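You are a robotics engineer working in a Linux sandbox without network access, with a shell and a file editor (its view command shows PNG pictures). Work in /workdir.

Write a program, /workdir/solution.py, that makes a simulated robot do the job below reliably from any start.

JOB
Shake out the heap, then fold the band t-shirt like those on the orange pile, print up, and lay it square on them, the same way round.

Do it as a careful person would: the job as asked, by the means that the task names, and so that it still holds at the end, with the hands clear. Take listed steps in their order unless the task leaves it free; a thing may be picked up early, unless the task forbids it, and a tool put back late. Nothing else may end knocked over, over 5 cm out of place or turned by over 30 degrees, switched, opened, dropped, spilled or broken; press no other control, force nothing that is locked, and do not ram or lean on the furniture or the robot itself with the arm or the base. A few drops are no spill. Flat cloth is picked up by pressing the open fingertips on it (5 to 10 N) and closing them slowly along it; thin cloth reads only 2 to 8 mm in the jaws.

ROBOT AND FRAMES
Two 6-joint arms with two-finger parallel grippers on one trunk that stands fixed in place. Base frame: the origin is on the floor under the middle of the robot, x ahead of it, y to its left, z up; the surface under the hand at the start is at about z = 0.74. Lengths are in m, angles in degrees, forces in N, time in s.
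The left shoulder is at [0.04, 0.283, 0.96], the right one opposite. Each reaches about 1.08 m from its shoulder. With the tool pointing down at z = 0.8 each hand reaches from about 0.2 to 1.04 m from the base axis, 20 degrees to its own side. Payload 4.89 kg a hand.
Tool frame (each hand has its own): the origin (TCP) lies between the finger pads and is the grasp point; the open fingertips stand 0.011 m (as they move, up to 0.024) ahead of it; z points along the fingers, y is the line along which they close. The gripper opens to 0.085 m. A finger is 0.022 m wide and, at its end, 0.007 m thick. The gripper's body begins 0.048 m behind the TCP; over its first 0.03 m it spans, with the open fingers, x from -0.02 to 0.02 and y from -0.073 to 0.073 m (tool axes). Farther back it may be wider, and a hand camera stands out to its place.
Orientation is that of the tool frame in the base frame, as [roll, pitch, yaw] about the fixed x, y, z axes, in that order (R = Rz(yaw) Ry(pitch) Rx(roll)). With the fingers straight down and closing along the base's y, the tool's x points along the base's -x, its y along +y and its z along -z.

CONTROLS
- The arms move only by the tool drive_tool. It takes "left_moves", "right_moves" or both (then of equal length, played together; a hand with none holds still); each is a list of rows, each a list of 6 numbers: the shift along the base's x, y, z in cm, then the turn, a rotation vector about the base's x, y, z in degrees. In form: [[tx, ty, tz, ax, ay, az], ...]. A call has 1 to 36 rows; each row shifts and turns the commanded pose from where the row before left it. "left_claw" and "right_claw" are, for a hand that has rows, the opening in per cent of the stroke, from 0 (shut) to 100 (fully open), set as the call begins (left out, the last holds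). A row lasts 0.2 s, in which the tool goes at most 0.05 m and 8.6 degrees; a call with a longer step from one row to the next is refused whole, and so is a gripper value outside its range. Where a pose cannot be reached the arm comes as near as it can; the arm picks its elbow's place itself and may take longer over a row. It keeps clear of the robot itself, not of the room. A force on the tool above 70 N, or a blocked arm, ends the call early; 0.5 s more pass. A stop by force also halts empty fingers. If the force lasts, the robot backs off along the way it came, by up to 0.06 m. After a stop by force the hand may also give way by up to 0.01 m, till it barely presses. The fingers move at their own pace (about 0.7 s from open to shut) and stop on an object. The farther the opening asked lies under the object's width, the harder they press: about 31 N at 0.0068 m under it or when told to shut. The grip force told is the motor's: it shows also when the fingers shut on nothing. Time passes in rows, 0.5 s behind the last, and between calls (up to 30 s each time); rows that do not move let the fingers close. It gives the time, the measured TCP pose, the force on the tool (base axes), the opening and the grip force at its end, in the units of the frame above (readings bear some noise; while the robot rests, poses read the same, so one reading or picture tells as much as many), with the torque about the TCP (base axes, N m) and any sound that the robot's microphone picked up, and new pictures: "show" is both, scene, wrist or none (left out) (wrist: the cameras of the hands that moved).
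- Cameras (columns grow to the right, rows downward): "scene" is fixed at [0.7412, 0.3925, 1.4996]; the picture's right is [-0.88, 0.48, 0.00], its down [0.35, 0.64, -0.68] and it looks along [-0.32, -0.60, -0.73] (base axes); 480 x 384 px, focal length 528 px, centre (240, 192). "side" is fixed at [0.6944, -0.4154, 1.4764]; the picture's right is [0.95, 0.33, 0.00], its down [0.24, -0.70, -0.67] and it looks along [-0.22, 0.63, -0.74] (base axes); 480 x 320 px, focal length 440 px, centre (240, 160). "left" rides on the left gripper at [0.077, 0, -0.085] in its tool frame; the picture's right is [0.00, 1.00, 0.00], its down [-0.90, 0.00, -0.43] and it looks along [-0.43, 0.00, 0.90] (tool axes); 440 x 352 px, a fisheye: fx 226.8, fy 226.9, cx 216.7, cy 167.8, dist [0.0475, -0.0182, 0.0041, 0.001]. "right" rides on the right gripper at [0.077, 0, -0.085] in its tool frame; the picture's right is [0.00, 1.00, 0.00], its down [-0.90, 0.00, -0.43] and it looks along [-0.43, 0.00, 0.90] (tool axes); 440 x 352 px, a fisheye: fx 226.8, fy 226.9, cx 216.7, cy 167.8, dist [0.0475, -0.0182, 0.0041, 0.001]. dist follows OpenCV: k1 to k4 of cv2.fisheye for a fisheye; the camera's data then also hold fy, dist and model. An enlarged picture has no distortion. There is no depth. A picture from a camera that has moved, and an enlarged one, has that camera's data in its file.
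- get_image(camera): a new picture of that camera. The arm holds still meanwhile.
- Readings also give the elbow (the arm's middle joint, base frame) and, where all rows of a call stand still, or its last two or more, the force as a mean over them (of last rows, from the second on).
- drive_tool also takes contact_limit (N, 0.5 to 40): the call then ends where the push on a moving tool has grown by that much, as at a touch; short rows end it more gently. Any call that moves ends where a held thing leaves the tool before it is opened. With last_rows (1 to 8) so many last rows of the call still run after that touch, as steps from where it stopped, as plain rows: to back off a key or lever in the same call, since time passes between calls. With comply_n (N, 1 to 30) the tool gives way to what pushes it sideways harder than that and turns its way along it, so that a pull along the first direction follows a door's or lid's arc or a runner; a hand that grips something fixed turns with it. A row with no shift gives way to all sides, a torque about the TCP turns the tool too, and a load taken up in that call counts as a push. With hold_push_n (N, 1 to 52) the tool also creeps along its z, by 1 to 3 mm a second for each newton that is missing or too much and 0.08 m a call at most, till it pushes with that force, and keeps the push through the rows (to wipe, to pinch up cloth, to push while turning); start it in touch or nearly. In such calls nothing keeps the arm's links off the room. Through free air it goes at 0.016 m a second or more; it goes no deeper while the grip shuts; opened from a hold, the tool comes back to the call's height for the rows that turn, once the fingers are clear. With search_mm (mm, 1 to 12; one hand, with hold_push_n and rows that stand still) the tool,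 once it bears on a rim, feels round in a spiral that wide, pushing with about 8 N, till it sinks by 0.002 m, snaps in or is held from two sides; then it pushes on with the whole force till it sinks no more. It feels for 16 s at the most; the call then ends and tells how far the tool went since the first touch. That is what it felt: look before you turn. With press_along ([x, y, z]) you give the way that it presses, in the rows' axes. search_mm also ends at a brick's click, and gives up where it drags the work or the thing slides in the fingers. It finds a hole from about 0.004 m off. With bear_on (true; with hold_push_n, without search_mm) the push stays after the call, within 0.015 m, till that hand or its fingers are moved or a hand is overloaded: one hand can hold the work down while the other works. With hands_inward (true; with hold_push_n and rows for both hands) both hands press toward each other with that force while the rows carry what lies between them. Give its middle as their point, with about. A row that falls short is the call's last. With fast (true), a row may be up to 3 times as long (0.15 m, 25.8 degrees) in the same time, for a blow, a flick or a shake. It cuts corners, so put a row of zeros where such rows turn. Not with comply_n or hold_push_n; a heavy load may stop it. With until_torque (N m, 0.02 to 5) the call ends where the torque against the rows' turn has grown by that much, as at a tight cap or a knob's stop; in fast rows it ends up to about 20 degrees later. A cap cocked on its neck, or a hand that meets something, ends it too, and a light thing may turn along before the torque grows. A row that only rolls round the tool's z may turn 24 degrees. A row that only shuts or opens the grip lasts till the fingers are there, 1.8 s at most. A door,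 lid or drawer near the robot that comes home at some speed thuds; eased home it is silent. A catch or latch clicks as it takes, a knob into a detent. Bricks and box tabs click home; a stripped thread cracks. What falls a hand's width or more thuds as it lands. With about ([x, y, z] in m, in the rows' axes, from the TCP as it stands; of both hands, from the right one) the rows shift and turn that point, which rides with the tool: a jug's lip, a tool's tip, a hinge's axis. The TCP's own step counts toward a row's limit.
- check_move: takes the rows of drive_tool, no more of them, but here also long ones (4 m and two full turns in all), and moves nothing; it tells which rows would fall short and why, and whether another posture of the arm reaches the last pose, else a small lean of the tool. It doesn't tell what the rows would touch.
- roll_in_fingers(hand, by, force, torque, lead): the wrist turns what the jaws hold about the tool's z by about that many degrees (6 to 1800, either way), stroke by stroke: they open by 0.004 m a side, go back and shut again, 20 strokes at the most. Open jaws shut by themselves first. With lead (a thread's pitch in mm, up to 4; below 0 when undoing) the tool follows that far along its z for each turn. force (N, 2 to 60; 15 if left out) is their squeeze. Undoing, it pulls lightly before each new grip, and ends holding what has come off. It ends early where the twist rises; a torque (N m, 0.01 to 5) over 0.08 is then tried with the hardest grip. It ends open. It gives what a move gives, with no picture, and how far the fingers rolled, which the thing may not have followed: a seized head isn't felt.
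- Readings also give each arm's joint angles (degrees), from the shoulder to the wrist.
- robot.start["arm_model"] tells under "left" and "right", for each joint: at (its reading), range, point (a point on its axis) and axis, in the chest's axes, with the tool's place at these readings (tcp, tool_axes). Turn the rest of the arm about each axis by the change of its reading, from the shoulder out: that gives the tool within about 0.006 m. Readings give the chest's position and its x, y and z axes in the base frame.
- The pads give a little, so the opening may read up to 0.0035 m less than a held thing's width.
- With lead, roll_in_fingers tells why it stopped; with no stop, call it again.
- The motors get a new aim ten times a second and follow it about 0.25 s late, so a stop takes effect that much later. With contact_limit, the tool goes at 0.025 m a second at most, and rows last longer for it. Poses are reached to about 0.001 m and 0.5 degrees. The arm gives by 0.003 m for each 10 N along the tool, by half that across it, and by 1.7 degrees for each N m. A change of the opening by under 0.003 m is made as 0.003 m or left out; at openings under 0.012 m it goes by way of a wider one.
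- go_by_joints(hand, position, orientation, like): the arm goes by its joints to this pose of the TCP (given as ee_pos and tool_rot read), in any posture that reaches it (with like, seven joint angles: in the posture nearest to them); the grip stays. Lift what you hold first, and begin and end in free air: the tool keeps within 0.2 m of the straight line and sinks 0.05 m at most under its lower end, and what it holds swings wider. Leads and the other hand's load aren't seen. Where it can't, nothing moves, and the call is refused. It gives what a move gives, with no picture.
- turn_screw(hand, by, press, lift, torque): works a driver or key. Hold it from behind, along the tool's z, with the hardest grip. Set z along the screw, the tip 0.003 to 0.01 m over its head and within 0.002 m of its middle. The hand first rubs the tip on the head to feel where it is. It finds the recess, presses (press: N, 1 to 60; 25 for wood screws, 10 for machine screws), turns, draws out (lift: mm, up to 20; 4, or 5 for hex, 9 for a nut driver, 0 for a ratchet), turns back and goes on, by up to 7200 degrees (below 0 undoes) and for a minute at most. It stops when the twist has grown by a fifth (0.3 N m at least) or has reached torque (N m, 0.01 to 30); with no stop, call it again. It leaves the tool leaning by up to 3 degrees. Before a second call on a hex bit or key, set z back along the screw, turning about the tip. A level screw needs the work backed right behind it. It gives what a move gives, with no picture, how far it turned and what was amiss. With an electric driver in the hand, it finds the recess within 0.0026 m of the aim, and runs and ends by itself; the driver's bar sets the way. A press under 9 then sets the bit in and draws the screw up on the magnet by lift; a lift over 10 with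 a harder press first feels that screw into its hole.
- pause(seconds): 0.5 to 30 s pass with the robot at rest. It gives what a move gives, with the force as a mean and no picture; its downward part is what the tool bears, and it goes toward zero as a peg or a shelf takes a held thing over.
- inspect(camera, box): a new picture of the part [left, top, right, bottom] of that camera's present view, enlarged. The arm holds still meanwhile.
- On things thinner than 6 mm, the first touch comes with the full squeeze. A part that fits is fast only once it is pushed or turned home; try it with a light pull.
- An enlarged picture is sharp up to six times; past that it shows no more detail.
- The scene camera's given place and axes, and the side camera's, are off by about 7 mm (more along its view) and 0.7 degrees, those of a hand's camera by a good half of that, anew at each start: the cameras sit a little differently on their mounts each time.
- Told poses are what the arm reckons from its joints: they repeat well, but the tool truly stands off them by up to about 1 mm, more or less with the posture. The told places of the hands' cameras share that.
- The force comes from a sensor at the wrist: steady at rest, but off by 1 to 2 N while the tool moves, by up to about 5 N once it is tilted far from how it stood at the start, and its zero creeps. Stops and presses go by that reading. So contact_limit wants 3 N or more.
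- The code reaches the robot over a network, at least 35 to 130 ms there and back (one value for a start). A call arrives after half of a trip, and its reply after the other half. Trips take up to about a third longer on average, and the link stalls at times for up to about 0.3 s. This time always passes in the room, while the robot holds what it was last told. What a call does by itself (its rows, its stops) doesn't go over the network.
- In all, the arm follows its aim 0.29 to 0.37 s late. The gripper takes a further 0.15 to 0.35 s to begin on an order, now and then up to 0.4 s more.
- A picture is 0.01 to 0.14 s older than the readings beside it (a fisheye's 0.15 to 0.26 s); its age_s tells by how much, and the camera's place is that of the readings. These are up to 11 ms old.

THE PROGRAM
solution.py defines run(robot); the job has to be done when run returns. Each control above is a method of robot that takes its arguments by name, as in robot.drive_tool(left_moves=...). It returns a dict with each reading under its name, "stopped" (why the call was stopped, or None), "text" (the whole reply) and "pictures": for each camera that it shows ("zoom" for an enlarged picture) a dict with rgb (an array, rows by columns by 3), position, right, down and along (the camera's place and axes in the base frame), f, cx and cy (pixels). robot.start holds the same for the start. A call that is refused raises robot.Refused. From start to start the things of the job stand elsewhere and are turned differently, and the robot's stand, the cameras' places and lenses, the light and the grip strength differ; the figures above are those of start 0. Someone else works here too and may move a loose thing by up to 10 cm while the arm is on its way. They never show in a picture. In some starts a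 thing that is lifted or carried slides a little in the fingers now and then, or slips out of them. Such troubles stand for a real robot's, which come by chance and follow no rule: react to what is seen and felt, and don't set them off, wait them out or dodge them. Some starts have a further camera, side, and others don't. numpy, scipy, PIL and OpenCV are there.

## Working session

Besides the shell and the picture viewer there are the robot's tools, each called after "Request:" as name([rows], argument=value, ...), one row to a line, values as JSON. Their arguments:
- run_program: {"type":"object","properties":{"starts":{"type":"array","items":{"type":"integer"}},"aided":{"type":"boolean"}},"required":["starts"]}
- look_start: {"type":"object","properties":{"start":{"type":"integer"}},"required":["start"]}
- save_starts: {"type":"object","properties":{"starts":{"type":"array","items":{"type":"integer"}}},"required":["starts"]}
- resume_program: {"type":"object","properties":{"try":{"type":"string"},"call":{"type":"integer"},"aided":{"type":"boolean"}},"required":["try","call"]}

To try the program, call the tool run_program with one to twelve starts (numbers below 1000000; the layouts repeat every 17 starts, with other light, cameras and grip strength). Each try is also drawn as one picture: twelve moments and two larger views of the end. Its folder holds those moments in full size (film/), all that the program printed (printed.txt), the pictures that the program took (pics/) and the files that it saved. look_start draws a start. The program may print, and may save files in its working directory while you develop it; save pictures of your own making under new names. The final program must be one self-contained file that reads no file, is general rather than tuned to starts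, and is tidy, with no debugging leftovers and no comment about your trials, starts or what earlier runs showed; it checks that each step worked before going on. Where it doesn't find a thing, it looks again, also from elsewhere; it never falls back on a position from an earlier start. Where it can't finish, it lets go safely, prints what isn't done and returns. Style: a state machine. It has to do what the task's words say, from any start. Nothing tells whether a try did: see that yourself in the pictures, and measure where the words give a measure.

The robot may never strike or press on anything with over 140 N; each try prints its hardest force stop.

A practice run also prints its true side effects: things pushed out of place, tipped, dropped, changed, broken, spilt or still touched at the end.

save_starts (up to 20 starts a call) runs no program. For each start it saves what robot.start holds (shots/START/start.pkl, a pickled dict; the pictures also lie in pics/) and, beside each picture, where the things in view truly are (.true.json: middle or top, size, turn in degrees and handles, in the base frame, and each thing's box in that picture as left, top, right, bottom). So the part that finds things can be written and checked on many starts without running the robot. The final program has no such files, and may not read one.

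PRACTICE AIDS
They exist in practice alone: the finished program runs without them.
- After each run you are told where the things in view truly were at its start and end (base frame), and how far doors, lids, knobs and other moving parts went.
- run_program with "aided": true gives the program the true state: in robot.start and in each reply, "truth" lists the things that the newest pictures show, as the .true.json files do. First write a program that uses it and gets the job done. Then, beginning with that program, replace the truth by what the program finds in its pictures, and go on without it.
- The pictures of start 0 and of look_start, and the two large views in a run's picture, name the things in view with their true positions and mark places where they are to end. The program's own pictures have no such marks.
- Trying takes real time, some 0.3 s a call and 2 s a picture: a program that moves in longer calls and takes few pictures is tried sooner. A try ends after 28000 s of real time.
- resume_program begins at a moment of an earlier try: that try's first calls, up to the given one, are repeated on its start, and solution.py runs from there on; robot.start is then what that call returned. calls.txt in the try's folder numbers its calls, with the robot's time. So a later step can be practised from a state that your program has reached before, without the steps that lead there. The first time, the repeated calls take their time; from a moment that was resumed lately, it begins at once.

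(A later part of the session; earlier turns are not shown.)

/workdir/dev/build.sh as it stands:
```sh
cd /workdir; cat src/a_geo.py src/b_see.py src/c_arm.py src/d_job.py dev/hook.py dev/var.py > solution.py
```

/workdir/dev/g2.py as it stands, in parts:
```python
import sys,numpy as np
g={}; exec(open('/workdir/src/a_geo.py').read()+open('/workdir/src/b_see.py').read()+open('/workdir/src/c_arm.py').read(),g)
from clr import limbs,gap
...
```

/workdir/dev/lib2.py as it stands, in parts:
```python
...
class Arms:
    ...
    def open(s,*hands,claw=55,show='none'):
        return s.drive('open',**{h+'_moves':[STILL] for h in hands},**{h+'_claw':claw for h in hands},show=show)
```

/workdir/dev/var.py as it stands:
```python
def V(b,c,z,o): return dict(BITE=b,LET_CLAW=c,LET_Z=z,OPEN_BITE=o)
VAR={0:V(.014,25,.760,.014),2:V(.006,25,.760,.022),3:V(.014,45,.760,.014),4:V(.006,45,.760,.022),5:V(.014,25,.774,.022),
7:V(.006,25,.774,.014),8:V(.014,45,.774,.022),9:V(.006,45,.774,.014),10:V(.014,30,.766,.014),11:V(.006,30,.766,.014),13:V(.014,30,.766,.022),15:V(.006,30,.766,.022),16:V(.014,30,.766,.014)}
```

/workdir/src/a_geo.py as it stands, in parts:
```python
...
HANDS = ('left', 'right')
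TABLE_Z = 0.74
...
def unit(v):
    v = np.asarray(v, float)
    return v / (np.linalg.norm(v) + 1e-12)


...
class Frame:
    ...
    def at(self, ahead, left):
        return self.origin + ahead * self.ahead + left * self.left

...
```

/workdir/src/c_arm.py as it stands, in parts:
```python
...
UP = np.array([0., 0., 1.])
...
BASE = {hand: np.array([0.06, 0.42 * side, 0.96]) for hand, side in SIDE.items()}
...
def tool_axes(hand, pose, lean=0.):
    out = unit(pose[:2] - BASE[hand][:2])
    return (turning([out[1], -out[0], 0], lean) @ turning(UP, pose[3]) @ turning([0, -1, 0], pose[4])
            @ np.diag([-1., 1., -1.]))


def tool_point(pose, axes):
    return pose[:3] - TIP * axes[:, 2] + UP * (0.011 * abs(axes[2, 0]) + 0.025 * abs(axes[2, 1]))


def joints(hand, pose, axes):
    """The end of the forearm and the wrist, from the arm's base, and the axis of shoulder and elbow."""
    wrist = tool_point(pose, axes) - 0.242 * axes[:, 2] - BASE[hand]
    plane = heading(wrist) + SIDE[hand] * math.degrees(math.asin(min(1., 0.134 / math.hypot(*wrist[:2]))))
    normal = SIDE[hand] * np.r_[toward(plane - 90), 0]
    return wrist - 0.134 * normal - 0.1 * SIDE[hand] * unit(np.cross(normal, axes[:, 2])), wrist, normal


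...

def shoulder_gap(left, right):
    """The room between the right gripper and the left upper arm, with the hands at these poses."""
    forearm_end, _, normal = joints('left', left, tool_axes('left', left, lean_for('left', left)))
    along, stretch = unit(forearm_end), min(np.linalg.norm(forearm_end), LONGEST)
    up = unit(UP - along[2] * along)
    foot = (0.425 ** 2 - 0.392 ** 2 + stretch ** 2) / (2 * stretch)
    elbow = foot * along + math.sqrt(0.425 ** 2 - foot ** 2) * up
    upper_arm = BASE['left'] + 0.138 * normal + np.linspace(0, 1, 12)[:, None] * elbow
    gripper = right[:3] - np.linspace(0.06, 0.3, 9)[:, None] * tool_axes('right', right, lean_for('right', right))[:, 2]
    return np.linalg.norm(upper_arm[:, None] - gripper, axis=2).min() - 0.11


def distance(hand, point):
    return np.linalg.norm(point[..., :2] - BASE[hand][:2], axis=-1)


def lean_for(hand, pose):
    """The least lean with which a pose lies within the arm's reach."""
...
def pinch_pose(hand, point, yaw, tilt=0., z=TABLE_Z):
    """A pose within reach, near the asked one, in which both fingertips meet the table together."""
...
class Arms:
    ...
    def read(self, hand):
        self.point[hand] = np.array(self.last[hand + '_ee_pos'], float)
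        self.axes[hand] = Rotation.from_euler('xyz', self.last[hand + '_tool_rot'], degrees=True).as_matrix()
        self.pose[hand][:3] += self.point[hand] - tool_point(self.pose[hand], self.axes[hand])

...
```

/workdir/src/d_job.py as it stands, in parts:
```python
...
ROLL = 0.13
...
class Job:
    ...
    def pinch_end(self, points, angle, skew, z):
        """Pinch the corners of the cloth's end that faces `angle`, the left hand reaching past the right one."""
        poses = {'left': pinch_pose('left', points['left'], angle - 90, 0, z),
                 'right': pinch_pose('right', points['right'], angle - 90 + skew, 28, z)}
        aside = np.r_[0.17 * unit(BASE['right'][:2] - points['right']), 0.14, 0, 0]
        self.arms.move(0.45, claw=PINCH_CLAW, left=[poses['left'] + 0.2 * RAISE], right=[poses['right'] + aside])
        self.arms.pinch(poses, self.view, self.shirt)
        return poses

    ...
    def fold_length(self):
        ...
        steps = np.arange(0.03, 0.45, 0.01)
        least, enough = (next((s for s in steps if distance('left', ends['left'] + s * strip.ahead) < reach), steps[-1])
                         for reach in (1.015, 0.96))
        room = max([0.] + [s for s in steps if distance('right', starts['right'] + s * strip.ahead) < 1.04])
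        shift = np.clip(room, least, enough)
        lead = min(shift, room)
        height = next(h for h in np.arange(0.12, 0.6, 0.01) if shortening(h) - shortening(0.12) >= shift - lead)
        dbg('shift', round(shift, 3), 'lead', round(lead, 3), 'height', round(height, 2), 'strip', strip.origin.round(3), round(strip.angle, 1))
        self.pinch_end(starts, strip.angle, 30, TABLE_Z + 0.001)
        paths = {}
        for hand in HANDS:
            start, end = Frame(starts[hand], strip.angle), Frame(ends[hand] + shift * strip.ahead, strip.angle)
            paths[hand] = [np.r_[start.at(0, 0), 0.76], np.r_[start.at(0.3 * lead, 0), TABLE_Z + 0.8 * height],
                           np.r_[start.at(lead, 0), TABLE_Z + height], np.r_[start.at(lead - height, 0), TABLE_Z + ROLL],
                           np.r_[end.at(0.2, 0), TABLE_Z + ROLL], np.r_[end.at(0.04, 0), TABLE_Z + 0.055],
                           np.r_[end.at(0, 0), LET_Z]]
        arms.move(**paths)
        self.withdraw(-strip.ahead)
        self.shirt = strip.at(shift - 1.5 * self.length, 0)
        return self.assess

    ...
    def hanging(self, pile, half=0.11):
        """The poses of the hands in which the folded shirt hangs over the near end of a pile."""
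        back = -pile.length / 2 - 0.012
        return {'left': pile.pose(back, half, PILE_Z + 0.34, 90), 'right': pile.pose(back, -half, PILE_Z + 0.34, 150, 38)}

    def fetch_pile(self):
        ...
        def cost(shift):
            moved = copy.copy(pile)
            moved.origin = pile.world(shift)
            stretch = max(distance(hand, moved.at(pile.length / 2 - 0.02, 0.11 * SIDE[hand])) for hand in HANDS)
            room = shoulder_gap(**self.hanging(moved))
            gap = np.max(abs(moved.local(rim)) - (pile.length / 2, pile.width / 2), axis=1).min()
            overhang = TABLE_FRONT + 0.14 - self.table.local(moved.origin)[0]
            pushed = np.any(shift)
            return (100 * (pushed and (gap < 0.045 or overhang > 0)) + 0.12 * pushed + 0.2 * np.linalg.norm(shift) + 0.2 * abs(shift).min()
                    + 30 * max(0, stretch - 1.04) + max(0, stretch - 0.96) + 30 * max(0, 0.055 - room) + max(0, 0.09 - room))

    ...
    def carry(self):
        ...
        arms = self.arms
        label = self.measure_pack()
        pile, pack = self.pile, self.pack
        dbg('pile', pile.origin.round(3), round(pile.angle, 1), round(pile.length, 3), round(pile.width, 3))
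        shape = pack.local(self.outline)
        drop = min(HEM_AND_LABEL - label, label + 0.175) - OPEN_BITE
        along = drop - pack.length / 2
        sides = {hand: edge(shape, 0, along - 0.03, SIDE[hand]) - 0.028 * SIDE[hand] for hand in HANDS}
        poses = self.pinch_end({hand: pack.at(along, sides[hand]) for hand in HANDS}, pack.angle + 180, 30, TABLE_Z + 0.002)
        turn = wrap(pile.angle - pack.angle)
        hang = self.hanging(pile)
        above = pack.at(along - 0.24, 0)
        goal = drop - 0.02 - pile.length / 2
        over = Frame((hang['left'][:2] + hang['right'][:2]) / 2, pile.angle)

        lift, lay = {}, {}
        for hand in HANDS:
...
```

```bash
cd /workdir && python - <<'E'
p='src/c_arm.py'; s=open(p).read()
old=s[s.index('def shoulder_gap('):s.index('def distance(')]
new='''def arm_body(hand, pose):
    """Balls (x, y, z, radius) that cover an arm."""
    axes = tool_axes(hand, pose, lean_for(hand, pose))
    tool = tool_point(pose, axes) - BASE[hand]
    forearm_end, wrist, normal = joints(hand, pose, axes)
    along, stretch = unit(forearm_end), min(np.linalg.norm(forearm_end), 0.816)
    foot = (0.425 ** 2 - 0.392 ** 2 + stretch ** 2) / (2 * stretch)
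    elbow = foot * along + math.sqrt(0.425 ** 2 - foot ** 2) * unit(UP - along[2] * along)
    links = [(0.138 * normal, elbow + 0.138 * normal, 0.06), (elbow, forearm_end, 0.055),
             (forearm_end - 0.04 * normal, forearm_end + 0.134 * normal, 0.045),
             (1.5 * (forearm_end + 0.134 * normal) - 0.5 * wrist, wrist, 0.045),
             (wrist - 0.05 * axes[:, 2], tool - 0.08 * axes[:, 2], 0.048),
             (tool + axes @ [0.09, 0, -0.11], tool + axes @ [-0.04, 0, -0.13], 0.03),
             (tool - 0.06 * axes[:, 2], tool, 0.025), (-0.16 * UP, 0 * UP, 0.075)]
    return np.vstack([np.linspace(np.r_[a + BASE[hand], r], np.r_[b + BASE[hand], r], 9) for a, b, r in links])


def clearance(poses):
    """The room between the two arms."""
    left, right = (arm_body(hand, poses[hand]) for hand in HANDS)
    return np.min(np.linalg.norm(left[:, None, :3] - right[:, :3], axis=2) - left[:, None, 3] - right[:, 3])


'''
s=s.replace(old,new); open(p,'w').write(s)
p='src/d_job.py'; s=open(p).read(); s=s.replace("shoulder_gap(**self.hanging(moved))","clearance(self.hanging(moved))"); open(p,'w').write(s)
E
cat > dev/g4.py <<'E'
import sys,numpy as np
g={}; exec(''.join(open(f'/workdir/src/{n}.py').read() for n in('a_geo','b_see','c_arm')),g); globals().update({k:v for k,v in g.items() if not k.startswith('__')})
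for L in ((0.86,-0.2),(0.945,-0.08),(0.8,-0.19)):
    L=np.array(L); R=L-(0.22,0); lp=pinch_pose('left',L,0); print(L,distance('left',L).round(3),lp.round(2))
    for tilt in (0,15,28,36):
        o=[]
        for skew in (-30,-15,0,15,30,45,60,90):
            rp=np.r_[R,0.74,skew,tilt]
            o.append('%5.2f %5.2f'%(clearance(dict(left=lp,right=rp)),clearance(dict(left=lp+(0,.12,.2,0,0),right=rp+(0,.12,.2,0,0)))))
        print('  ',tilt,' | '.join(o))
E
python dev/g4.py
```

```text
[ 0.86 -0.2 ] 1.012 [  0.86  -0.2    0.74 -10.    35.  ]
   0 -0.04 -0.04 | -0.04 -0.04 | -0.04 -0.04 | -0.04 -0.04 | -0.04 -0.04 | -0.04 -0.04 | -0.04 -0.04 | -0.04 -0.05
   15 -0.03 -0.04 | -0.02 -0.03 | -0.01 -0.02 | -0.01 -0.01 | -0.01 -0.01 | -0.01 -0.01 | -0.01 -0.01 | -0.01 -0.01
   28 -0.03 -0.04 | -0.01 -0.02 |  0.01 -0.01 |  0.02  0.00 |  0.02  0.01 |  0.03  0.02 |  0.03  0.02 |  0.03  0.02
   36 -0.02 -0.04 | -0.00 -0.02 |  0.02  0.00 |  0.03  0.02 |  0.04  0.03 |  0.04  0.04 |  0.04  0.04 |  0.04  0.04
[ 0.945 -0.08 ] 1.016 [ 0.94 -0.08  0.74  0.   35.  ]
   0 -0.06 -0.07 | -0.06 -0.07 | -0.06 -0.07 | -0.06 -0.07 | -0.06 -0.07 | -0.06 -0.07 | -0.06 -0.07 | -0.06 -0.07
   15 -0.07 -0.08 | -0.05 -0.07 | -0.05 -0.06 | -0.04 -0.05 | -0.04 -0.05 | -0.04 -0.05 | -0.04 -0.05 | -0.04 -0.05
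   28 -0.07 -0.08 | -0.05 -0.06 | -0.03 -0.05 | -0.02 -0.03 | -0.01 -0.03 | -0.01 -0.02 | -0.01 -0.02 | -0.01 -0.01
   36 -0.06 -0.06 | -0.04 -0.05 | -0.02 -0.04 | -0.01 -0.02 |  0.00 -0.01 |  0.01 -0.00 |  0.02  0.00 |  0.02  0.01
[ 0.8  -0.19] 0.959 [ 0.8  -0.19  0.74  0.   20.  ]
   0 -0.02 -0.03 | -0.02 -0.03 | -0.02 -0.03 | -0.02 -0.03 | -0.02 -0.03 | -0.02 -0.03 | -0.02 -0.03 | -0.02 -0.03
   15 -0.01 -0.03 | -0.00 -0.02 |  0.01 -0.01 |  0.02  0.00 |  0.02  0.01 |  0.02  0.01 |  0.02  0.01 |  0.02  0.01
   28  0.01 -0.00 |  0.02  0.01 |  0.03  0.02 |  0.04  0.02 |  0.04  0.03 |  0.05  0.03 |  0.04  0.04 |  0.02  0.02
   36  0.02  0.01 |  0.03  0.02 |  0.05  0.03 |  0.05  0.04 |  0.06  0.05 |  0.06  0.05 |  0.05  0.05 |  0.03  0.03
```

```bash
cd /workdir && cat > dev/g4.py <<'E'
import sys,numpy as np
g={}; exec(''.join(open(f'/workdir/src/{n}.py').read() for n in('a_geo','b_see','c_arm')),g); globals().update({k:v for k,v in g.items() if not k.startswith('__')})
for L in ((0.86,-0.2),(0.93,-0.1),(0.8,-0.19)):
    L=np.array(L); R=L-(0.22,0); print(L,distance('left',L).round(3))
    for ly in (0,-15,-30,-45,-60):
        lp=pinch_pose('left',L,ly); o=[]
        for skew,tilt in ((15,28),(30,28),(30,36),(45,36),(60,36)):
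            rp=np.r_[R,0.74,skew,tilt]
            o.append('%5.2f %5.2f'%(clearance(dict(left=lp,right=rp)),clearance(dict(left=lp+(0,.12,.2,0,0),right=rp+(0,.12,.2,0,0)))))
        print('  ',lp[3:].round(),' | '.join(o))
E
python dev/g4.py; grep -h "meet" runs/*/log.txt | cut -c1-330 | head -20
```

```text
[ 0.86 -0.2 ] 1.012
   [-10.  35.]  0.02  0.00 |  0.02  0.01 |  0.04  0.03 |  0.04  0.04 |  0.04  0.04
   [-15.  30.]  0.03  0.02 |  0.04  0.03 |  0.06  0.04 |  0.06  0.05 |  0.06  0.06
   [-30.  30.]  0.06  0.05 |  0.07  0.06 |  0.09  0.07 |  0.09  0.08 |  0.09  0.09
   [-45.  30.]  0.09  0.08 |  0.10  0.09 |  0.12  0.10 |  0.12  0.11 |  0.12  0.12
   [-60.  30.]  0.12  0.10 |  0.13  0.11 |  0.14  0.13 |  0.15  0.14 |  0.15  0.14
[ 0.93 -0.1 ] 1.014
   [ 0. 35.] -0.02 -0.03 | -0.01 -0.02 |  0.01 -0.01 |  0.01  0.00 |  0.02  0.01
   [-15.  30.]  0.02  0.00 |  0.03  0.01 |  0.04  0.03 |  0.05  0.04 |  0.06  0.04
   [-30.  30.]  0.05  0.03 |  0.06  0.04 |  0.07  0.06 |  0.08  0.07 |  0.09  0.07
   [-45.  30.]  0.08  0.06 |  0.09  0.07 |  0.10  0.08 |  0.11  0.09 |  0.12  0.10
   [-60.  35.]  0.11  0.09 |  0.12  0.10 |  0.13  0.11 |  0.14  0.12 |  0.14  0.13
[ 0.8  -0.19] 0.959
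   [ 0. 20.]  0.04  0.02 |  0.04  0.03 |  0.06  0.05 |  0.06  0.05 |  0.05  0.05
   [-15.  15.]  0.06  0.05 |  0.07  0.05 |  0.09  0.07 |  0.09  0.08 |  0.08  0.08
   [-30.  15.]  0.08  0.06 |  0.08  0.07 |  0.10  0.09 |  0.11  0.09 |  0.11  0.09
   [-45.  15.]  0.09  0.08 |  0.10  0.08 |  0.12  0.10 |  0.12  0.10 |  0.12  0.11
   [-60.  15.]  0.11  0.09 |  0.11  0.10 |  0.13  0.11 |  0.14  0.12 |  0.14  0.12
[36] fold3 n19 clk 85.2 (+3.5) real 77 | l [0.7673, 0.0856, 1.0291] e381 F[0.4, 0.4, -0.4] op 0.0039 ff 40.9 | r [0.4725, 0.1009, 1.026] e380 F[-0.2, 0.8, 1.1] op 0.0031 ff 17.3 right hand out of reach, approached as far as the arm can: row 10 (row 10: the arm would meet the other arm; short by 0.008 m and 0.0 degrees) 
[38] away n3 clk 89.0 (+0.9) real 2 | l [0.7692, 0.105, 1.0492] e110 F[1.2, -0.4, 0.0] op 0.0465 ff 0.1 | r [0.4725, 0.1062, 1.0291] e128 F[-0.2, 0.2, 0.6] op 0.0465 ff 0.1 right hand out of reach, approached as far as the arm can: row 1 (row 1: the arm would meet the other arm; short by 0.024 m and 0.0 degrees) 
[45] lay n15 clk 112.8 (+3.4) real 72 | l [0.3902, 0.5426, 0.8619] e88 F[1.5, 1.2, 0.3] op 0.0036 ff 20.8 left hand out of reach, approached as far as the arm can: row 13 (row 13: the arm would meet the robot's body; short by 0.017 m and 2.0 degrees) 
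[47] look n5 clk 116.0 (+1.7) real 4 | l [0.3902, 0.5423, 0.8632] e378 F[0.4, 0.8, 0.4] op 0.0852 ff 0.1 left hand out of reach, approached as far as the arm can: row 1 (row 1: the arm would meet the robot's body; short by 0.033 m and 6.0 degrees) 
[45] lay n12 clk 107.0 (+3.1) real 81 | l [0.2991, 0.5092, 0.8179] e7 F[1.6, 0.6, 0.4] op 0.0041 ff 23.6 left hand out of reach, approached as far as the arm can: row 12 (row 12: the arm would meet the robot's body; short by 0.006 m and 0.0 degrees) 
[45] lay n14 clk 114.5 (+3.1) real 32 | l [0.3875, 0.55, 0.8782] e111 F[1.5, 0.4, 0.5] op 0.0033 ff 20.7 left hand out of reach, approached as far as the arm can: row 12 (row 12: the arm would meet the robot's body; short by 0.021 m and 1.0 degrees) stops so far: 1, the hardest at 70 N 
[47] look n5 clk 117.6 (+1.6) real 6 | l [0.3876, 0.5499, 0.8793] e358 F[0.5, -0.4, 1.1] op 0.0851 ff 0.0 left hand out of reach, approached as far as the arm can: row 1 (row 1: the arm would meet the robot's body; short by 0.033 m and 4.0 degrees) stops so far: 1, the hardest at 70 N 
[38] fold_length check_move left hand would fall short: row 13 (row 13: the arm would meet the other arm; short by 0.01 m and 0.0 degrees; no clear posture reaches the last pose from here)
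   * keys {'stopped': None, 'left hand would fall short': 'row 13 (row 13: the arm would meet the other arm; short by 0.01 m and 0.0 degrees; no clear posture reaches the last pose from here)', 'truth': [{'name': 'band t-shirt', 'centre': [0.708, -0.096, 0.747], 'corners': [[0.579, -0.447, 0.744], [0.814, -0.458, 0.751], [0.836,
[39] fold_length n19 clk 95.1 (+3.4) real 192 | l [0.5666, -0.2977, 1.0129] F[1.0, -0.9, -0.8] op 0.004 ff 25.8 | r [0.8159, -0.3075, 1.0029] F[0.0, -0.6, 0.6] op 0.0032 ff 25.8 left hand out of reach, approached as far as the arm can: row 13 (row 13: the arm would meet the other arm; short by 0.006 m and 0.0 degrees)
[9] carry_/withdraw n3 clk 14.0 (+0.9) real 2 | l [0.3417, 0.7505, 0.8362] F[-0.3, -0.4, 0.4] op 0.0468 ff 0.0 | r [0.2831, 0.5241, 0.834] F[0.0, -0.6, 0.5] op 0.0468 ff 0.1 right hand out of reach, approached as far as the arm can: row 1 (row 1: the arm would meet the other arm; short by 0.006 m and 0.0 degrees)
[10] carry_/withdraw n5 clk 14.9 (+0.9) real 2 | l [0.3418, 0.7507, 0.8457] F[-0.9, -0.9, 0.3] op 0.0468 ff 0.0 | r [0.283, 0.5241, 0.8372] F[0.2, -0.7, 0.4] op 0.0468 ff 0.2 left hand out of reach, approached as far as the arm can: row 1 (row 1: the arm would meet the other arm; short by 0.02 m and 0.0 degrees) right hand out o
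[13] carry_ n14 clk 23.8 (+4.3) real 7 | l [0.3277, 0.7047, 0.836] F[1.0, -0.1, -0.2] op 0.0 ff 26.0 | r [0.2641, 0.4804, 0.8357] F[-1.3, -0.6, -1.5] op 0.0 ff 26.1 left hand out of reach, approached as far as the arm can: row 14 (row 14: the arm would meet the other arm; short by 0.028 m and 0.0 degrees) right hand out of reach
[14]  n10 clk 24.7 (+0.9) real 2 | r [0.2708, 0.469, 0.8384] F[-1.1, -0.3, -2.0] op 0.0 ff 26.3 right hand out of reach, approached as far as the arm can: row 1 (row 1: the arm would meet the other arm; short by 0.106 m and 0.0 degrees)
[15]  n36 clk 25.5 (+0.8) real 4 | r [0.2706, 0.4691, 0.8385] F[-1.1, -0.2, -1.9] op 0.0 ff 26.4 right hand out of reach, approached as far as the arm can: row 1 (row 1: the arm would meet the other arm; short by 0.001 m and 6.0 degrees)
[16]  n8 clk 26.4 (+0.9) real 2 | r [0.2707, 0.469, 0.8384] F[-1.2, 0.0, -1.9] op 0.0 ff 26.7 right hand out of reach, approached as far as the arm can: row 1 (row 1: the arm would meet the other arm; short by 0.04 m and 0.0 degrees)
[16] carry_/withdraw n3 clk 27.3 (+1.5) real 2 | l [0.2779, 0.6264, 0.957] F[0.1, -0.4, 0.4] op 0.0471 ff 0.1 | r [0.2866, 0.3945, 0.9098] F[-2.0, -0.3, -0.5] op 0.0464 ff 0.0 right hand out of reach, approached as far as the arm can: row 3 (row 3: the arm would meet the other arm; short by 0.048 m and 0.0 degrees)
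[17] carry_/withdraw n3 clk 28.2 (+0.9) real 1 | l [0.2782, 0.6265, 0.9584] F[-0.2, -0.5, -0.2] op 0.0471 ff 0.0 | r [0.2867, 0.3947, 0.9097] F[-1.6, -0.3, -0.4] op 0.0464 ff 0.1 right hand out of reach, approached as far as the arm can: row 1 (row 1: the arm would meet the other arm; short by 0.024 m and 0.0 degrees)
[16] carry_/withdraw n3 clk 25.9 (+0.8) real 1 STOP stopped in row 2 (left hand): the arm was blocked (arm near the other arm); the commanded pose is now the measured one | l [0.3071, 0.7369, 0.8171] F[0.8, 0.7, 0.5] op 0.0468 ff 0.1 J[-71.4, 7.8, 0.0, 137.5, 145.1, 90.0, 5.5] | r [0.2658, 0.5091, 0.8199] F[-1.7, -0.1, -1.4] op 
[17] carry_/withdraw n5 clk 27.0 (+1.1) real 1 | l [0.3029, 0.7376, 0.8705] F[1.0, 0.2, -0.6] op 0.0468 ff 0.0 | r [0.264, 0.5097, 0.8539] F[-0.6, -0.1, -2.4] op 0.0472 ff 0.1 left hand out of reach, approached as far as the arm can: row 2 (row 2: the arm would meet the other arm; short by 0.016 m and 0.0 degrees) right hand out
```

```bash
cd /workdir && python - <<'E'
p='src/d_job.py'; s=open(p).read()
s=s.replace('''points['left'], angle - 90, 0, z),
                 'right': pinch_pose('right', points['right'], angle - 90 + skew, 28, z)}''','''points['left'], angle - 90 - skew, 0, z),
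                 'right': pinch_pose('right', points['right'], angle - 60, 30, z)}''')
s=s.replace("self.pinch_end(starts, strip.angle, 30, TABLE_Z + 0.001)","poses = self.pinch_end(starts, strip.angle, 0, TABLE_Z + 0.001)")
s=s.replace("np.r_[end.at(0.2, 0), TABLE_Z + ROLL], np.r_","np.r_[end.at(0.2, 0), TABLE_Z + ROLL, poses[hand][3] - 18 * (hand == 'left')], np.r_")
s=s.replace("pack.angle + 180, 30, TABLE_Z + 0.002)","pack.angle + 180, 25, TABLE_Z + 0.002)")
s=s.replace("PILE_Z + 0.34, 90), 'right'","PILE_Z + 0.34, 70), 'right'")
open(p,'w').write(s)
E
sh dev/build.sh; cd dev; python mock2.py 0 2 3 4 5 6 7 8 9 10 11 12 13 14 15 16 | grep -v "^final"
```

```text
0 clock 120.0 cpu 1.5
    * shift 0.1 lead 0.1 height 0.12 strip [0.626 0.313] 90.0
    [39] fold_length n21 clk 71.2 (+5. ... ff 20 GAP 0.046 (0, 4)
    * pile [0.47  0.592] -17.7 0.365 0.286 shift [ 0.05 -0.11] 0.159
2 clock 101.8 cpu 1.4
    * shift 0.27 lead 0.27 height 0.12 strip [0.691 0.219] 90.0
    [39] fold_length n24 clk 72.0 (+5. ... ff 20 GAP 0.046 (0, 4)
    * pile [0.467 0.507] 1.2 0.363 0.288 shift [0. 0.] 0.051
3 clock 120.8 cpu 1.5
    * shift 0.21 lead 0.21 height 0.12 strip [0.743 0.261] 90.0
    [39] fold_length n24 clk 71.8 (+5. ... ff 20 GAP 0.041 (0, 4)
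    * pile [0.539 0.501] 11.8 0.364 0.289 shift [-0.03 -0.15] 0.156
4 clock 101.8 cpu 1.4
    * shift 0.17 lead 0.17 height 0.12 strip [0.626 0.261] 90.1
    [39] fold_length n23 clk 71.5 (+5. ... ff 20 GAP 0.044 (0, 4)
    * pile [0.443 0.536] 9.8 0.361 0.289 shift [0. 0.] 0.107
5 clock 100.0 cpu 1.3
    * shift 0.31 lead 0.31 height 0.12 strip [0.691 0.175] 90.0
    [39] fold_length n24 clk 71.5 (+5. ... ff 20 GAP 0.048 (0, 4)
    * pile [0.479 0.366] -9.2 0.364 0.288 shift [0. 0.] 0.0
6 clock 101.5 cpu 1.3
    * shift 0.26 lead 0.26 height 0.12 strip [0.738 0.217] 90.0
    [39] fold_length n24 clk 72.0 (+5. ... ff 20 GAP 0.042 (0, 4)
    * pile [0.545 0.48 ] 0.0 0.357 0.288 shift [0. 0.] 0.059
7 clock 121.8 cpu 1.5
    * shift 0.03 lead 0.03 height 0.12 strip [0.638 0.412] 90.0
    [35] fold_length/pinch_end/pinch n ... ff 0 GAP 0.041 (0, 4)
    [39] fold_length n19 clk 70.8 (+4. ... ff 20 GAP 0.046 (0, 4)
    * pile [0.462 0.699] -15.3 0.363 0.289 shift [ 0.09 -0.19] 0.179
8 clock 122.2 cpu 1.4
    * shift 0.13 lead 0.13 height 0.12 strip [0.689 0.36 ] 90.0
    [39] fold_length n20 clk 71.0 (+4. ... ff 20 GAP 0.046 (0, 4)
    * pile [0.485 0.676] -4.8 0.365 0.287 shift [ 0.05 -0.23] 0.178
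9 clock 121.3 cpu 1.4
    * shift 0.16 lead 0.16 height 0.12 strip [0.64  0.274] 90.0
    [39] fold_length n21 clk 71.2 (+5. ... ff 20 GAP 0.047 (0, 4)
    * pile [0.453 0.572] 17.0 0.363 0.288 shift [-0.06 -0.14] 0.168
10 clock 123.0 cpu 1.4
    * shift 0.07 lead 0.07 height 0.12 strip [0.69 0.42] 90.0
    [35] fold_length/pinch_end/pinch n ... ff 0 GAP 0.047 (0, 4)
    [39] fold_length n21 clk 70.4 (+5. ... ff 20 GAP 0.046 (0, 4)
    * pile [0.515 0.648] 15.7 0.365 0.288 shift [-0.11 -0.25] 0.199
11 clock 121.0 cpu 1.4
    * shift 0.16 lead 0.16 height 0.12 strip [0.738 0.314] 90.0
    [39] fold_length n22 clk 71.4 (+5. ... ff 20 GAP 0.039 (0, 4)
    * pile [0.561 0.542] 0.0 0.363 0.282 shift [ 0.   -0.15] 0.155
12 clock 121.8 cpu 1.4
    * shift 0.03 lead 0.03 height 0.12 strip [0.689 0.46 ] 90.0
    [34] fold_length/pinch_end n6 clk ... ff 0 GAP 0.040 (0, 4)
    [35] fold_length/pinch_end/pinch n ... ff 0 GAP 0.034 (0, 4)
    [39] fold_length n20 clk 70.8 (+4. ... ff 20 GAP 0.046 (0, 4)
    * pile [0.448 0.672] -3.2 0.365 0.29 shift [ 0.04 -0.21] 0.174
13 clock 124.5 cpu 1.5
    * shift 0.03 lead 0.03 height 0.12 strip [0.638 0.42 ] 90.0
    [35] fold_length/pinch_end/pinch n ... ff 0 GAP 0.040 (0, 4)
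    [39] fold_length n20 clk 70.8 (+4. ... ff 20 GAP 0.046 (0, 4)
    * pile [0.461 0.723] 0.0 0.357 0.288 shift [ 0.   -0.33] 0.186
14 clock 100.5 cpu 1.2
    * shift 0.31 lead 0.31 height 0.12 strip [0.691 0.173] 90.0
    [39] fold_length n25 clk 72.0 (+5. ... ff 20 GAP 0.048 (0, 4)
    * pile [0.521 0.402] 0.0 0.357 0.285 shift [0. 0.] 0.0
15 clock 122.0 cpu 1.4
    * shift 0.16 lead 0.16 height 0.12 strip [0.638 0.273] 90.0
    [39] fold_length n22 clk 71.4 (+5. ... ff 20 GAP 0.046 (0, 4)
    * pile [0.473 0.573] 18.0 0.362 0.289 shift [-0.07 -0.16] 0.177
16 clock 121.5 cpu 1.4
    * shift 0.37 lead 0.19 height 0.37 strip [0.826 0.221] 90.0
    [39] fold_length n30 clk 72.8 (+6. ... ff 20 GAP 0.020 (3, 5)
    * pile [0.669 0.417] 10.0 0.366 0.289 shift [-0.12  0.02] 0.202
    [52] carry/pinch_end/pinch n2 clk ... ff 0 GAP 0.046 (3, 5)
    [53] carry/pinch_end/pinch n4 clk ... ff 0 GAP 0.046 (3, 5)
    [54] carry/pinch_end/pinch/claws n ... ff 20 GAP 0.046 (3, 5)
    [56] carry n6 clk 98.5 (+2.0) real ... ff 20 GAP 0.029 (3, 5)
    [57] carry n19 clk 103.0 (+4.5) re ... ff 20 GAP 0.031 (3, 5)
```

```bash
cd /workdir && sed -i 's/10:V(.014,30,.766,.014)/10:V(.006,30,.766,.014)/' dev/var.py && sh dev/build.sh
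```

```text
(no output)
```

Request:
run_program(starts=[0,2,3,4,5,7,8,9,10,13,15,16], aided=true)

```text
start 0: the program ran to its end; ended at 192 s after 89 calls; force stops 0; side effects: none; picture: runs/013_start0/film.png
truly, at the start (base frame, m): band t-shirt middle [0.707, -0.049, 0.784], its own corners (two of the hem, then the upper outer ends) [[0.708, 0.045, 0.744], [0.725, -0.061, 0.742], [0.587, 0.043, 0.752], [0.773, 0.013, 0.741]], the middle of its top edge [0.665, -0.156, 0.744], 12% lying open
truly, at the end (base frame, m): band t-shirt middle [0.42, 0.571, 0.784], its own corners (two of the hem, then the upper outer ends) [[0.419, 0.381, 0.746], [0.376, 0.363, 0.753], [0.416, 0.575, 0.801], [0.45, 0.781, 0.741]], the middle of its top edge [0.562, 0.543, 0.781], 35% lying open; folded band t-shirt middle [0.508, 0.602, 0.769], turned -109.0 degrees; folded band t-shirt middle [0.52, 0.603, 0.749], turned -111.0 degrees
TROUBLE carry the cloth is not in the fingers
final [-0.229 -0.284] [0.177 0.176] [-0.041 -0.004] 0.0077 [0.482 0.598] -15.3

start 2: the program ran to its end; ended at 139 s after 63 calls; force stops 0; side effects: none; picture: runs/013_start2/film.png
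truly, at the start (base frame, m): band t-shirt middle [0.713, -0.058, 0.784], its own corners (two of the hem, then the upper outer ends) [[0.668, 0.024, 0.744], [0.735, -0.06, 0.742], [0.563, -0.037, 0.752], [0.74, 0.029, 0.741]], the middle of its top edge [0.729, -0.172, 0.744], 12% lying open
truly, at the end (base frame, m): band t-shirt middle [0.403, 0.44, 0.785], its own corners (two of the hem, then the upper outer ends) [[0.505, 0.319, 0.747], [0.465, 0.304, 0.752], [0.365, 0.346, 0.758], [0.349, 0.593, 0.79]], the middle of its top edge [0.536, 0.454, 0.781], 29% lying open; folded band t-shirt middle [0.479, 0.516, 0.769], turned -89.0 degrees; folded band t-shirt middle [0.496, 0.522, 0.749], turned -91.0 degrees
final [-0.225 -0.273] [0.166 0.133] [-0.027 -0.037] 0.0082 [0.467 0.512] 0.7

start 3: the program ran to its end; ended at 88 s after 37 calls; force stops 0; side effects: none; picture: runs/013_start3/film.png
truly, at the start (base frame, m): band t-shirt middle [0.765, -0.018, 0.784], its own corners (two of the hem, then the upper outer ends) [[0.722, 0.067, 0.744], [0.787, -0.02, 0.742], [0.616, 0.009, 0.752], [0.795, 0.068, 0.741]], the middle of its top edge [0.777, -0.132, 0.744], 12% lying open; folded band t-shirt middle [0.548, 0.495, 0.769], turned -77.0 degrees
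truly, at the end (base frame, m): band t-shirt middle [0.893, 0.092, 0.758], its own corners (two of the hem, then the upper outer ends) [[0.997, -0.31, 0.754], [0.781, 0.028, 0.749], [0.891, 0.367, 0.748], [0.666, 0.002, 0.741]], the middle of its top edge [0.901, 0.251, 0.742], 34% lying open

start 4: the program ran to its end; ended at 152 s after 63 calls; force stops 0; side effects: none; picture: runs/013_start4/film.png
truly, at the start (base frame, m): band t-shirt middle [0.692, -0.106, 0.784], its own corners (two of the hem, then the upper outer ends) [[0.708, -0.013, 0.744], [0.708, -0.121, 0.742], [0.587, 0.003, 0.752], [0.767, -0.055, 0.741]], the middle of its top edge [0.634, -0.206, 0.744], 12% lying open
truly, at the end (base frame, m): band t-shirt middle [0.378, 0.44, 0.78], its own corners (two of the hem, then the upper outer ends) [[0.493, 0.273, 0.75], [0.416, 0.181, 0.755], [0.343, 0.355, 0.757], [0.319, 0.61, 0.794]], the middle of its top edge [0.549, 0.537, 0.781], 39% lying open; folded band t-shirt middle [0.452, 0.537, 0.769], turned -80.0 degrees; folded band t-shirt middle [0.465, 0.551, 0.749], turned -82.0 degrees
final [-0.244 -0.338] [0.165 0.151] [-0.067 -0.033] 0.0081 [0.446 0.537] 10.0

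start 5: the program ran to its end; ended at 155 s after 62 calls; force stops 0; side effects: none; picture: runs/013_start5/film.png
truly, at the start (base frame, m): band t-shirt middle [0.719, -0.175, 0.784], its own corners (two of the hem, then the upper outer ends) [[0.701, -0.082, 0.744], [0.739, -0.183, 0.742], [0.583, -0.107, 0.752], [0.771, -0.1, 0.741]], the middle of its top edge [0.698, -0.288, 0.744], 12% lying open; folded band t-shirt middle [0.49, 0.363, 0.769], turned -98.0 degrees; folded band t-shirt middle [0.506, 0.363, 0.749], turned -101.0 degrees
truly, at the end (base frame, m): band t-shirt middle [0.712, -0.078, 0.771], its own corners (two of the hem, then the upper outer ends) [[0.65, -0.314, 0.742], [0.611, -0.285, 0.776], [0.709, -0.121, 0.804], [0.769, -0.147, 0.741]], the middle of its top edge [0.809, 0.079, 0.743], 20% lying open; folded band t-shirt middle [0.489, 0.364, 0.769], turned -98.0 degrees; folded band t-shirt middle [0.506, 0.364, 0.749], turned -101.0 degrees
TROUBLE take_tail the cloth is not in the fingers

start 7: the program ran to its end; ended at 134 s after 55 calls; force stops 0; side effects: none; picture: runs/013_start7/film.png
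truly, at the start (base frame, m): band t-shirt middle [0.706, 0.147, 0.784], its own corners (two of the hem, then the upper outer ends) [[0.686, 0.239, 0.744], [0.727, 0.139, 0.742], [0.568, 0.21, 0.752], [0.757, 0.223, 0.741]], the middle of its top edge [0.689, 0.033, 0.744], 12% lying open
truly, at the end (base frame, m): band t-shirt middle [0.694, 0.182, 0.775], its own corners (two of the hem, then the upper outer ends) [[0.62, 0.13, 0.742], [0.636, 0.137, 0.761], [0.683, 0.126, 0.775], [0.73, 0.071, 0.741]], the middle of its top edge [0.608, 0.129, 0.776], 17% lying open; folded band t-shirt middle [0.469, 0.699, 0.769], turned -105.0 degrees; folded band t-shirt middle [0.483, 0.706, 0.749], turned -108.0 degrees
TROUBLE lift the shirt is not in sight

start 8: the program ran to its end; ended at 151 s after 70 calls; force stops 0; side effects: none; picture: runs/013_start8/film.png
truly, at the start (base frame, m): band t-shirt middle [0.696, 0.008, 0.784], its own corners (two of the hem, then the upper outer ends) [[0.677, 0.1, 0.744], [0.716, -0.001, 0.742], [0.559, 0.073, 0.752], [0.747, 0.083, 0.741]], the middle of its top edge [0.676, -0.106, 0.744], 12% lying open; folded band t-shirt middle [0.501, 0.667, 0.769], turned -94.0 degrees
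truly, at the end (base frame, m): band t-shirt middle [0.441, 0.623, 0.781], its own corners (two of the hem, then the upper outer ends) [[0.598, 0.467, 0.754], [0.387, 0.309, 0.742], [0.421, 0.594, 0.792], [0.415, 0.84, 0.741]], the middle of its top edge [0.591, 0.638, 0.781], 39% lying open; folded band t-shirt middle [0.51, 0.674, 0.769], turned -96.0 degrees; folded band t-shirt middle [0.523, 0.661, 0.749], turned -98.0 degrees
final [-0.242 -0.337] [0.179 0.19 ] [-0.046 -0.001] 0.0094 [0.495 0.671] -2.9

start 9: the program ran to its end; ended at 174 s after 73 calls; force stops 0; side effects: none; picture: runs/013_start9/film.png
truly, at the start (base frame, m): band t-shirt middle [0.705, -0.084, 0.784], its own corners (two of the hem, then the upper outer ends) [[0.687, 0.008, 0.744], [0.725, -0.093, 0.742], [0.569, -0.017, 0.752], [0.758, -0.01, 0.741]], the middle of its top edge [0.684, -0.197, 0.744], 12% lying open
truly, at the end (base frame, m): band t-shirt middle [0.406, 0.536, 0.792], its own corners (two of the hem, then the upper outer ends) [[0.36, 0.345, 0.742], [0.508, 0.529, 0.78], [0.438, 0.539, 0.8], [0.294, 0.666, 0.741]], the middle of its top edge [0.555, 0.606, 0.781], 28% lying open; folded band t-shirt middle [0.484, 0.581, 0.769], turned -72.0 degrees; folded band t-shirt middle [0.495, 0.579, 0.749], turned -75.0 degrees
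final [-0.207 -0.168] [0.176 0.171] [-0.044  0.016] 0.0092 [0.461 0.571] 19.1

start 10: the program ran to its end; ended at 163 s after 68 calls; force stops 0; side effects: none; picture: runs/013_start10/film.png
truly, at the start (base frame, m): band t-shirt middle [0.727, 0.054, 0.784], its own corners (two of the hem, then the upper outer ends) [[0.718, 0.147, 0.744], [0.747, 0.043, 0.742], [0.598, 0.132, 0.752], [0.786, 0.123, 0.741]], the middle of its top edge [0.697, -0.057, 0.744], 12% lying open; folded band t-shirt middle [0.531, 0.651, 0.769], turned -74.0 degrees; folded band t-shirt middle [0.543, 0.66, 0.749], turned -76.0 degrees
truly, at the end (base frame, m): band t-shirt middle [0.504, 0.592, 0.783], its own corners (two of the hem, then the upper outer ends) [[0.639, 0.456, 0.742], [0.595, 0.412, 0.751], [0.488, 0.457, 0.751], [0.425, 0.788, 0.755]], the middle of its top edge [0.671, 0.662, 0.781], 36% lying open; folded band t-shirt middle [0.56, 0.669, 0.769], turned -76.0 degrees; folded band t-shirt middle [0.569, 0.667, 0.749], turned -77.0 degrees
TROUBLE fold_length the cloth is not in the fingers
final [-0.204 -0.28 ] [0.202 0.164] [-0.019 -0.011] 0.0091 [0.519 0.652] 18.4

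start 13: the program ran to its end; ended at 159 s after 70 calls; force stops 0; side effects: none; picture: runs/013_start13/film.png
truly, at the start (base frame, m): band t-shirt middle [0.681, 0.043, 0.784], its own corners (two of the hem, then the upper outer ends) [[0.677, 0.137, 0.744], [0.7, 0.032, 0.742], [0.556, 0.129, 0.752], [0.744, 0.109, 0.741]], the middle of its top edge [0.644, -0.066, 0.744], 12% lying open
truly, at the end (base frame, m): band t-shirt middle [0.394, 0.652, 0.784], its own corners (two of the hem, then the upper outer ends) [[0.499, 0.491, 0.758], [0.443, 0.444, 0.752], [0.37, 0.606, 0.784], [0.348, 0.805, 0.78]], the middle of its top edge [0.574, 0.716, 0.781], 36% lying open; folded band t-shirt middle [0.464, 0.729, 0.769], turned -86.0 degrees
final [-0.232 -0.304] [0.161 0.152] [-0.063 -0.024] 0.0072 [0.468 0.723] 0.0

start 15: the program ran to its end; ended at 169 s after 76 calls; force stops 0; side effects: none; picture: runs/013_start15/film.png
truly, at the start (base frame, m): band t-shirt middle [0.693, -0.076, 0.784], its own corners (two of the hem, then the upper outer ends) [[0.648, 0.007, 0.744], [0.715, -0.078, 0.742], [0.543, -0.054, 0.752], [0.721, 0.011, 0.741]], the middle of its top edge [0.709, -0.19, 0.744], 12% lying open
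truly, at the end (base frame, m): band t-shirt middle [0.425, 0.519, 0.789], its own corners (two of the hem, then the upper outer ends) [[0.539, 0.45, 0.784], [0.485, 0.4, 0.755], [0.418, 0.484, 0.785], [0.348, 0.648, 0.786]], the middle of its top edge [0.528, 0.506, 0.791], 29% lying open; folded band t-shirt middle [0.498, 0.583, 0.769], turned -74.0 degrees; folded band t-shirt middle [0.509, 0.582, 0.749], turned -76.0 degrees
final [-0.237 -0.22 ] [0.187 0.163] [-0.003 -0.016] 0.0096 [0.477 0.575] 19.6

start 16: the program ran to its end; ended at 26 s after 12 calls; force stops 0; side effects: band tee is still touched; picture: runs/013_start16/film.png
truly, at the start (base frame, m): band t-shirt middle [0.825, -0.162, 0.784], its own corners (two of the hem, then the upper outer ends) [[0.836, -0.068, 0.744], [0.841, -0.177, 0.742], [0.716, -0.057, 0.752], [0.898, -0.108, 0.741]], the middle of its top edge [0.771, -0.264, 0.744], 12% lying open; folded band t-shirt middle [0.674, 0.418, 0.769], turned -78.0 degrees
truly, at the end (base frame, m): band t-shirt middle [0.796, -0.223, 1.15], its own corners (two of the hem, then the upper outer ends) [[0.76, -0.175, 0.793], [0.836, -0.257, 1.024], [0.815, -0.19, 1.489], [0.866, -0.218, 0.888]], the middle of its top edge [0.771, -0.313, 1.232], 7% lying open
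TROUBLE take_tail the cloth is out of reach
TROUBLE recover a move ended early
TROUBLE recover a move ended early
```

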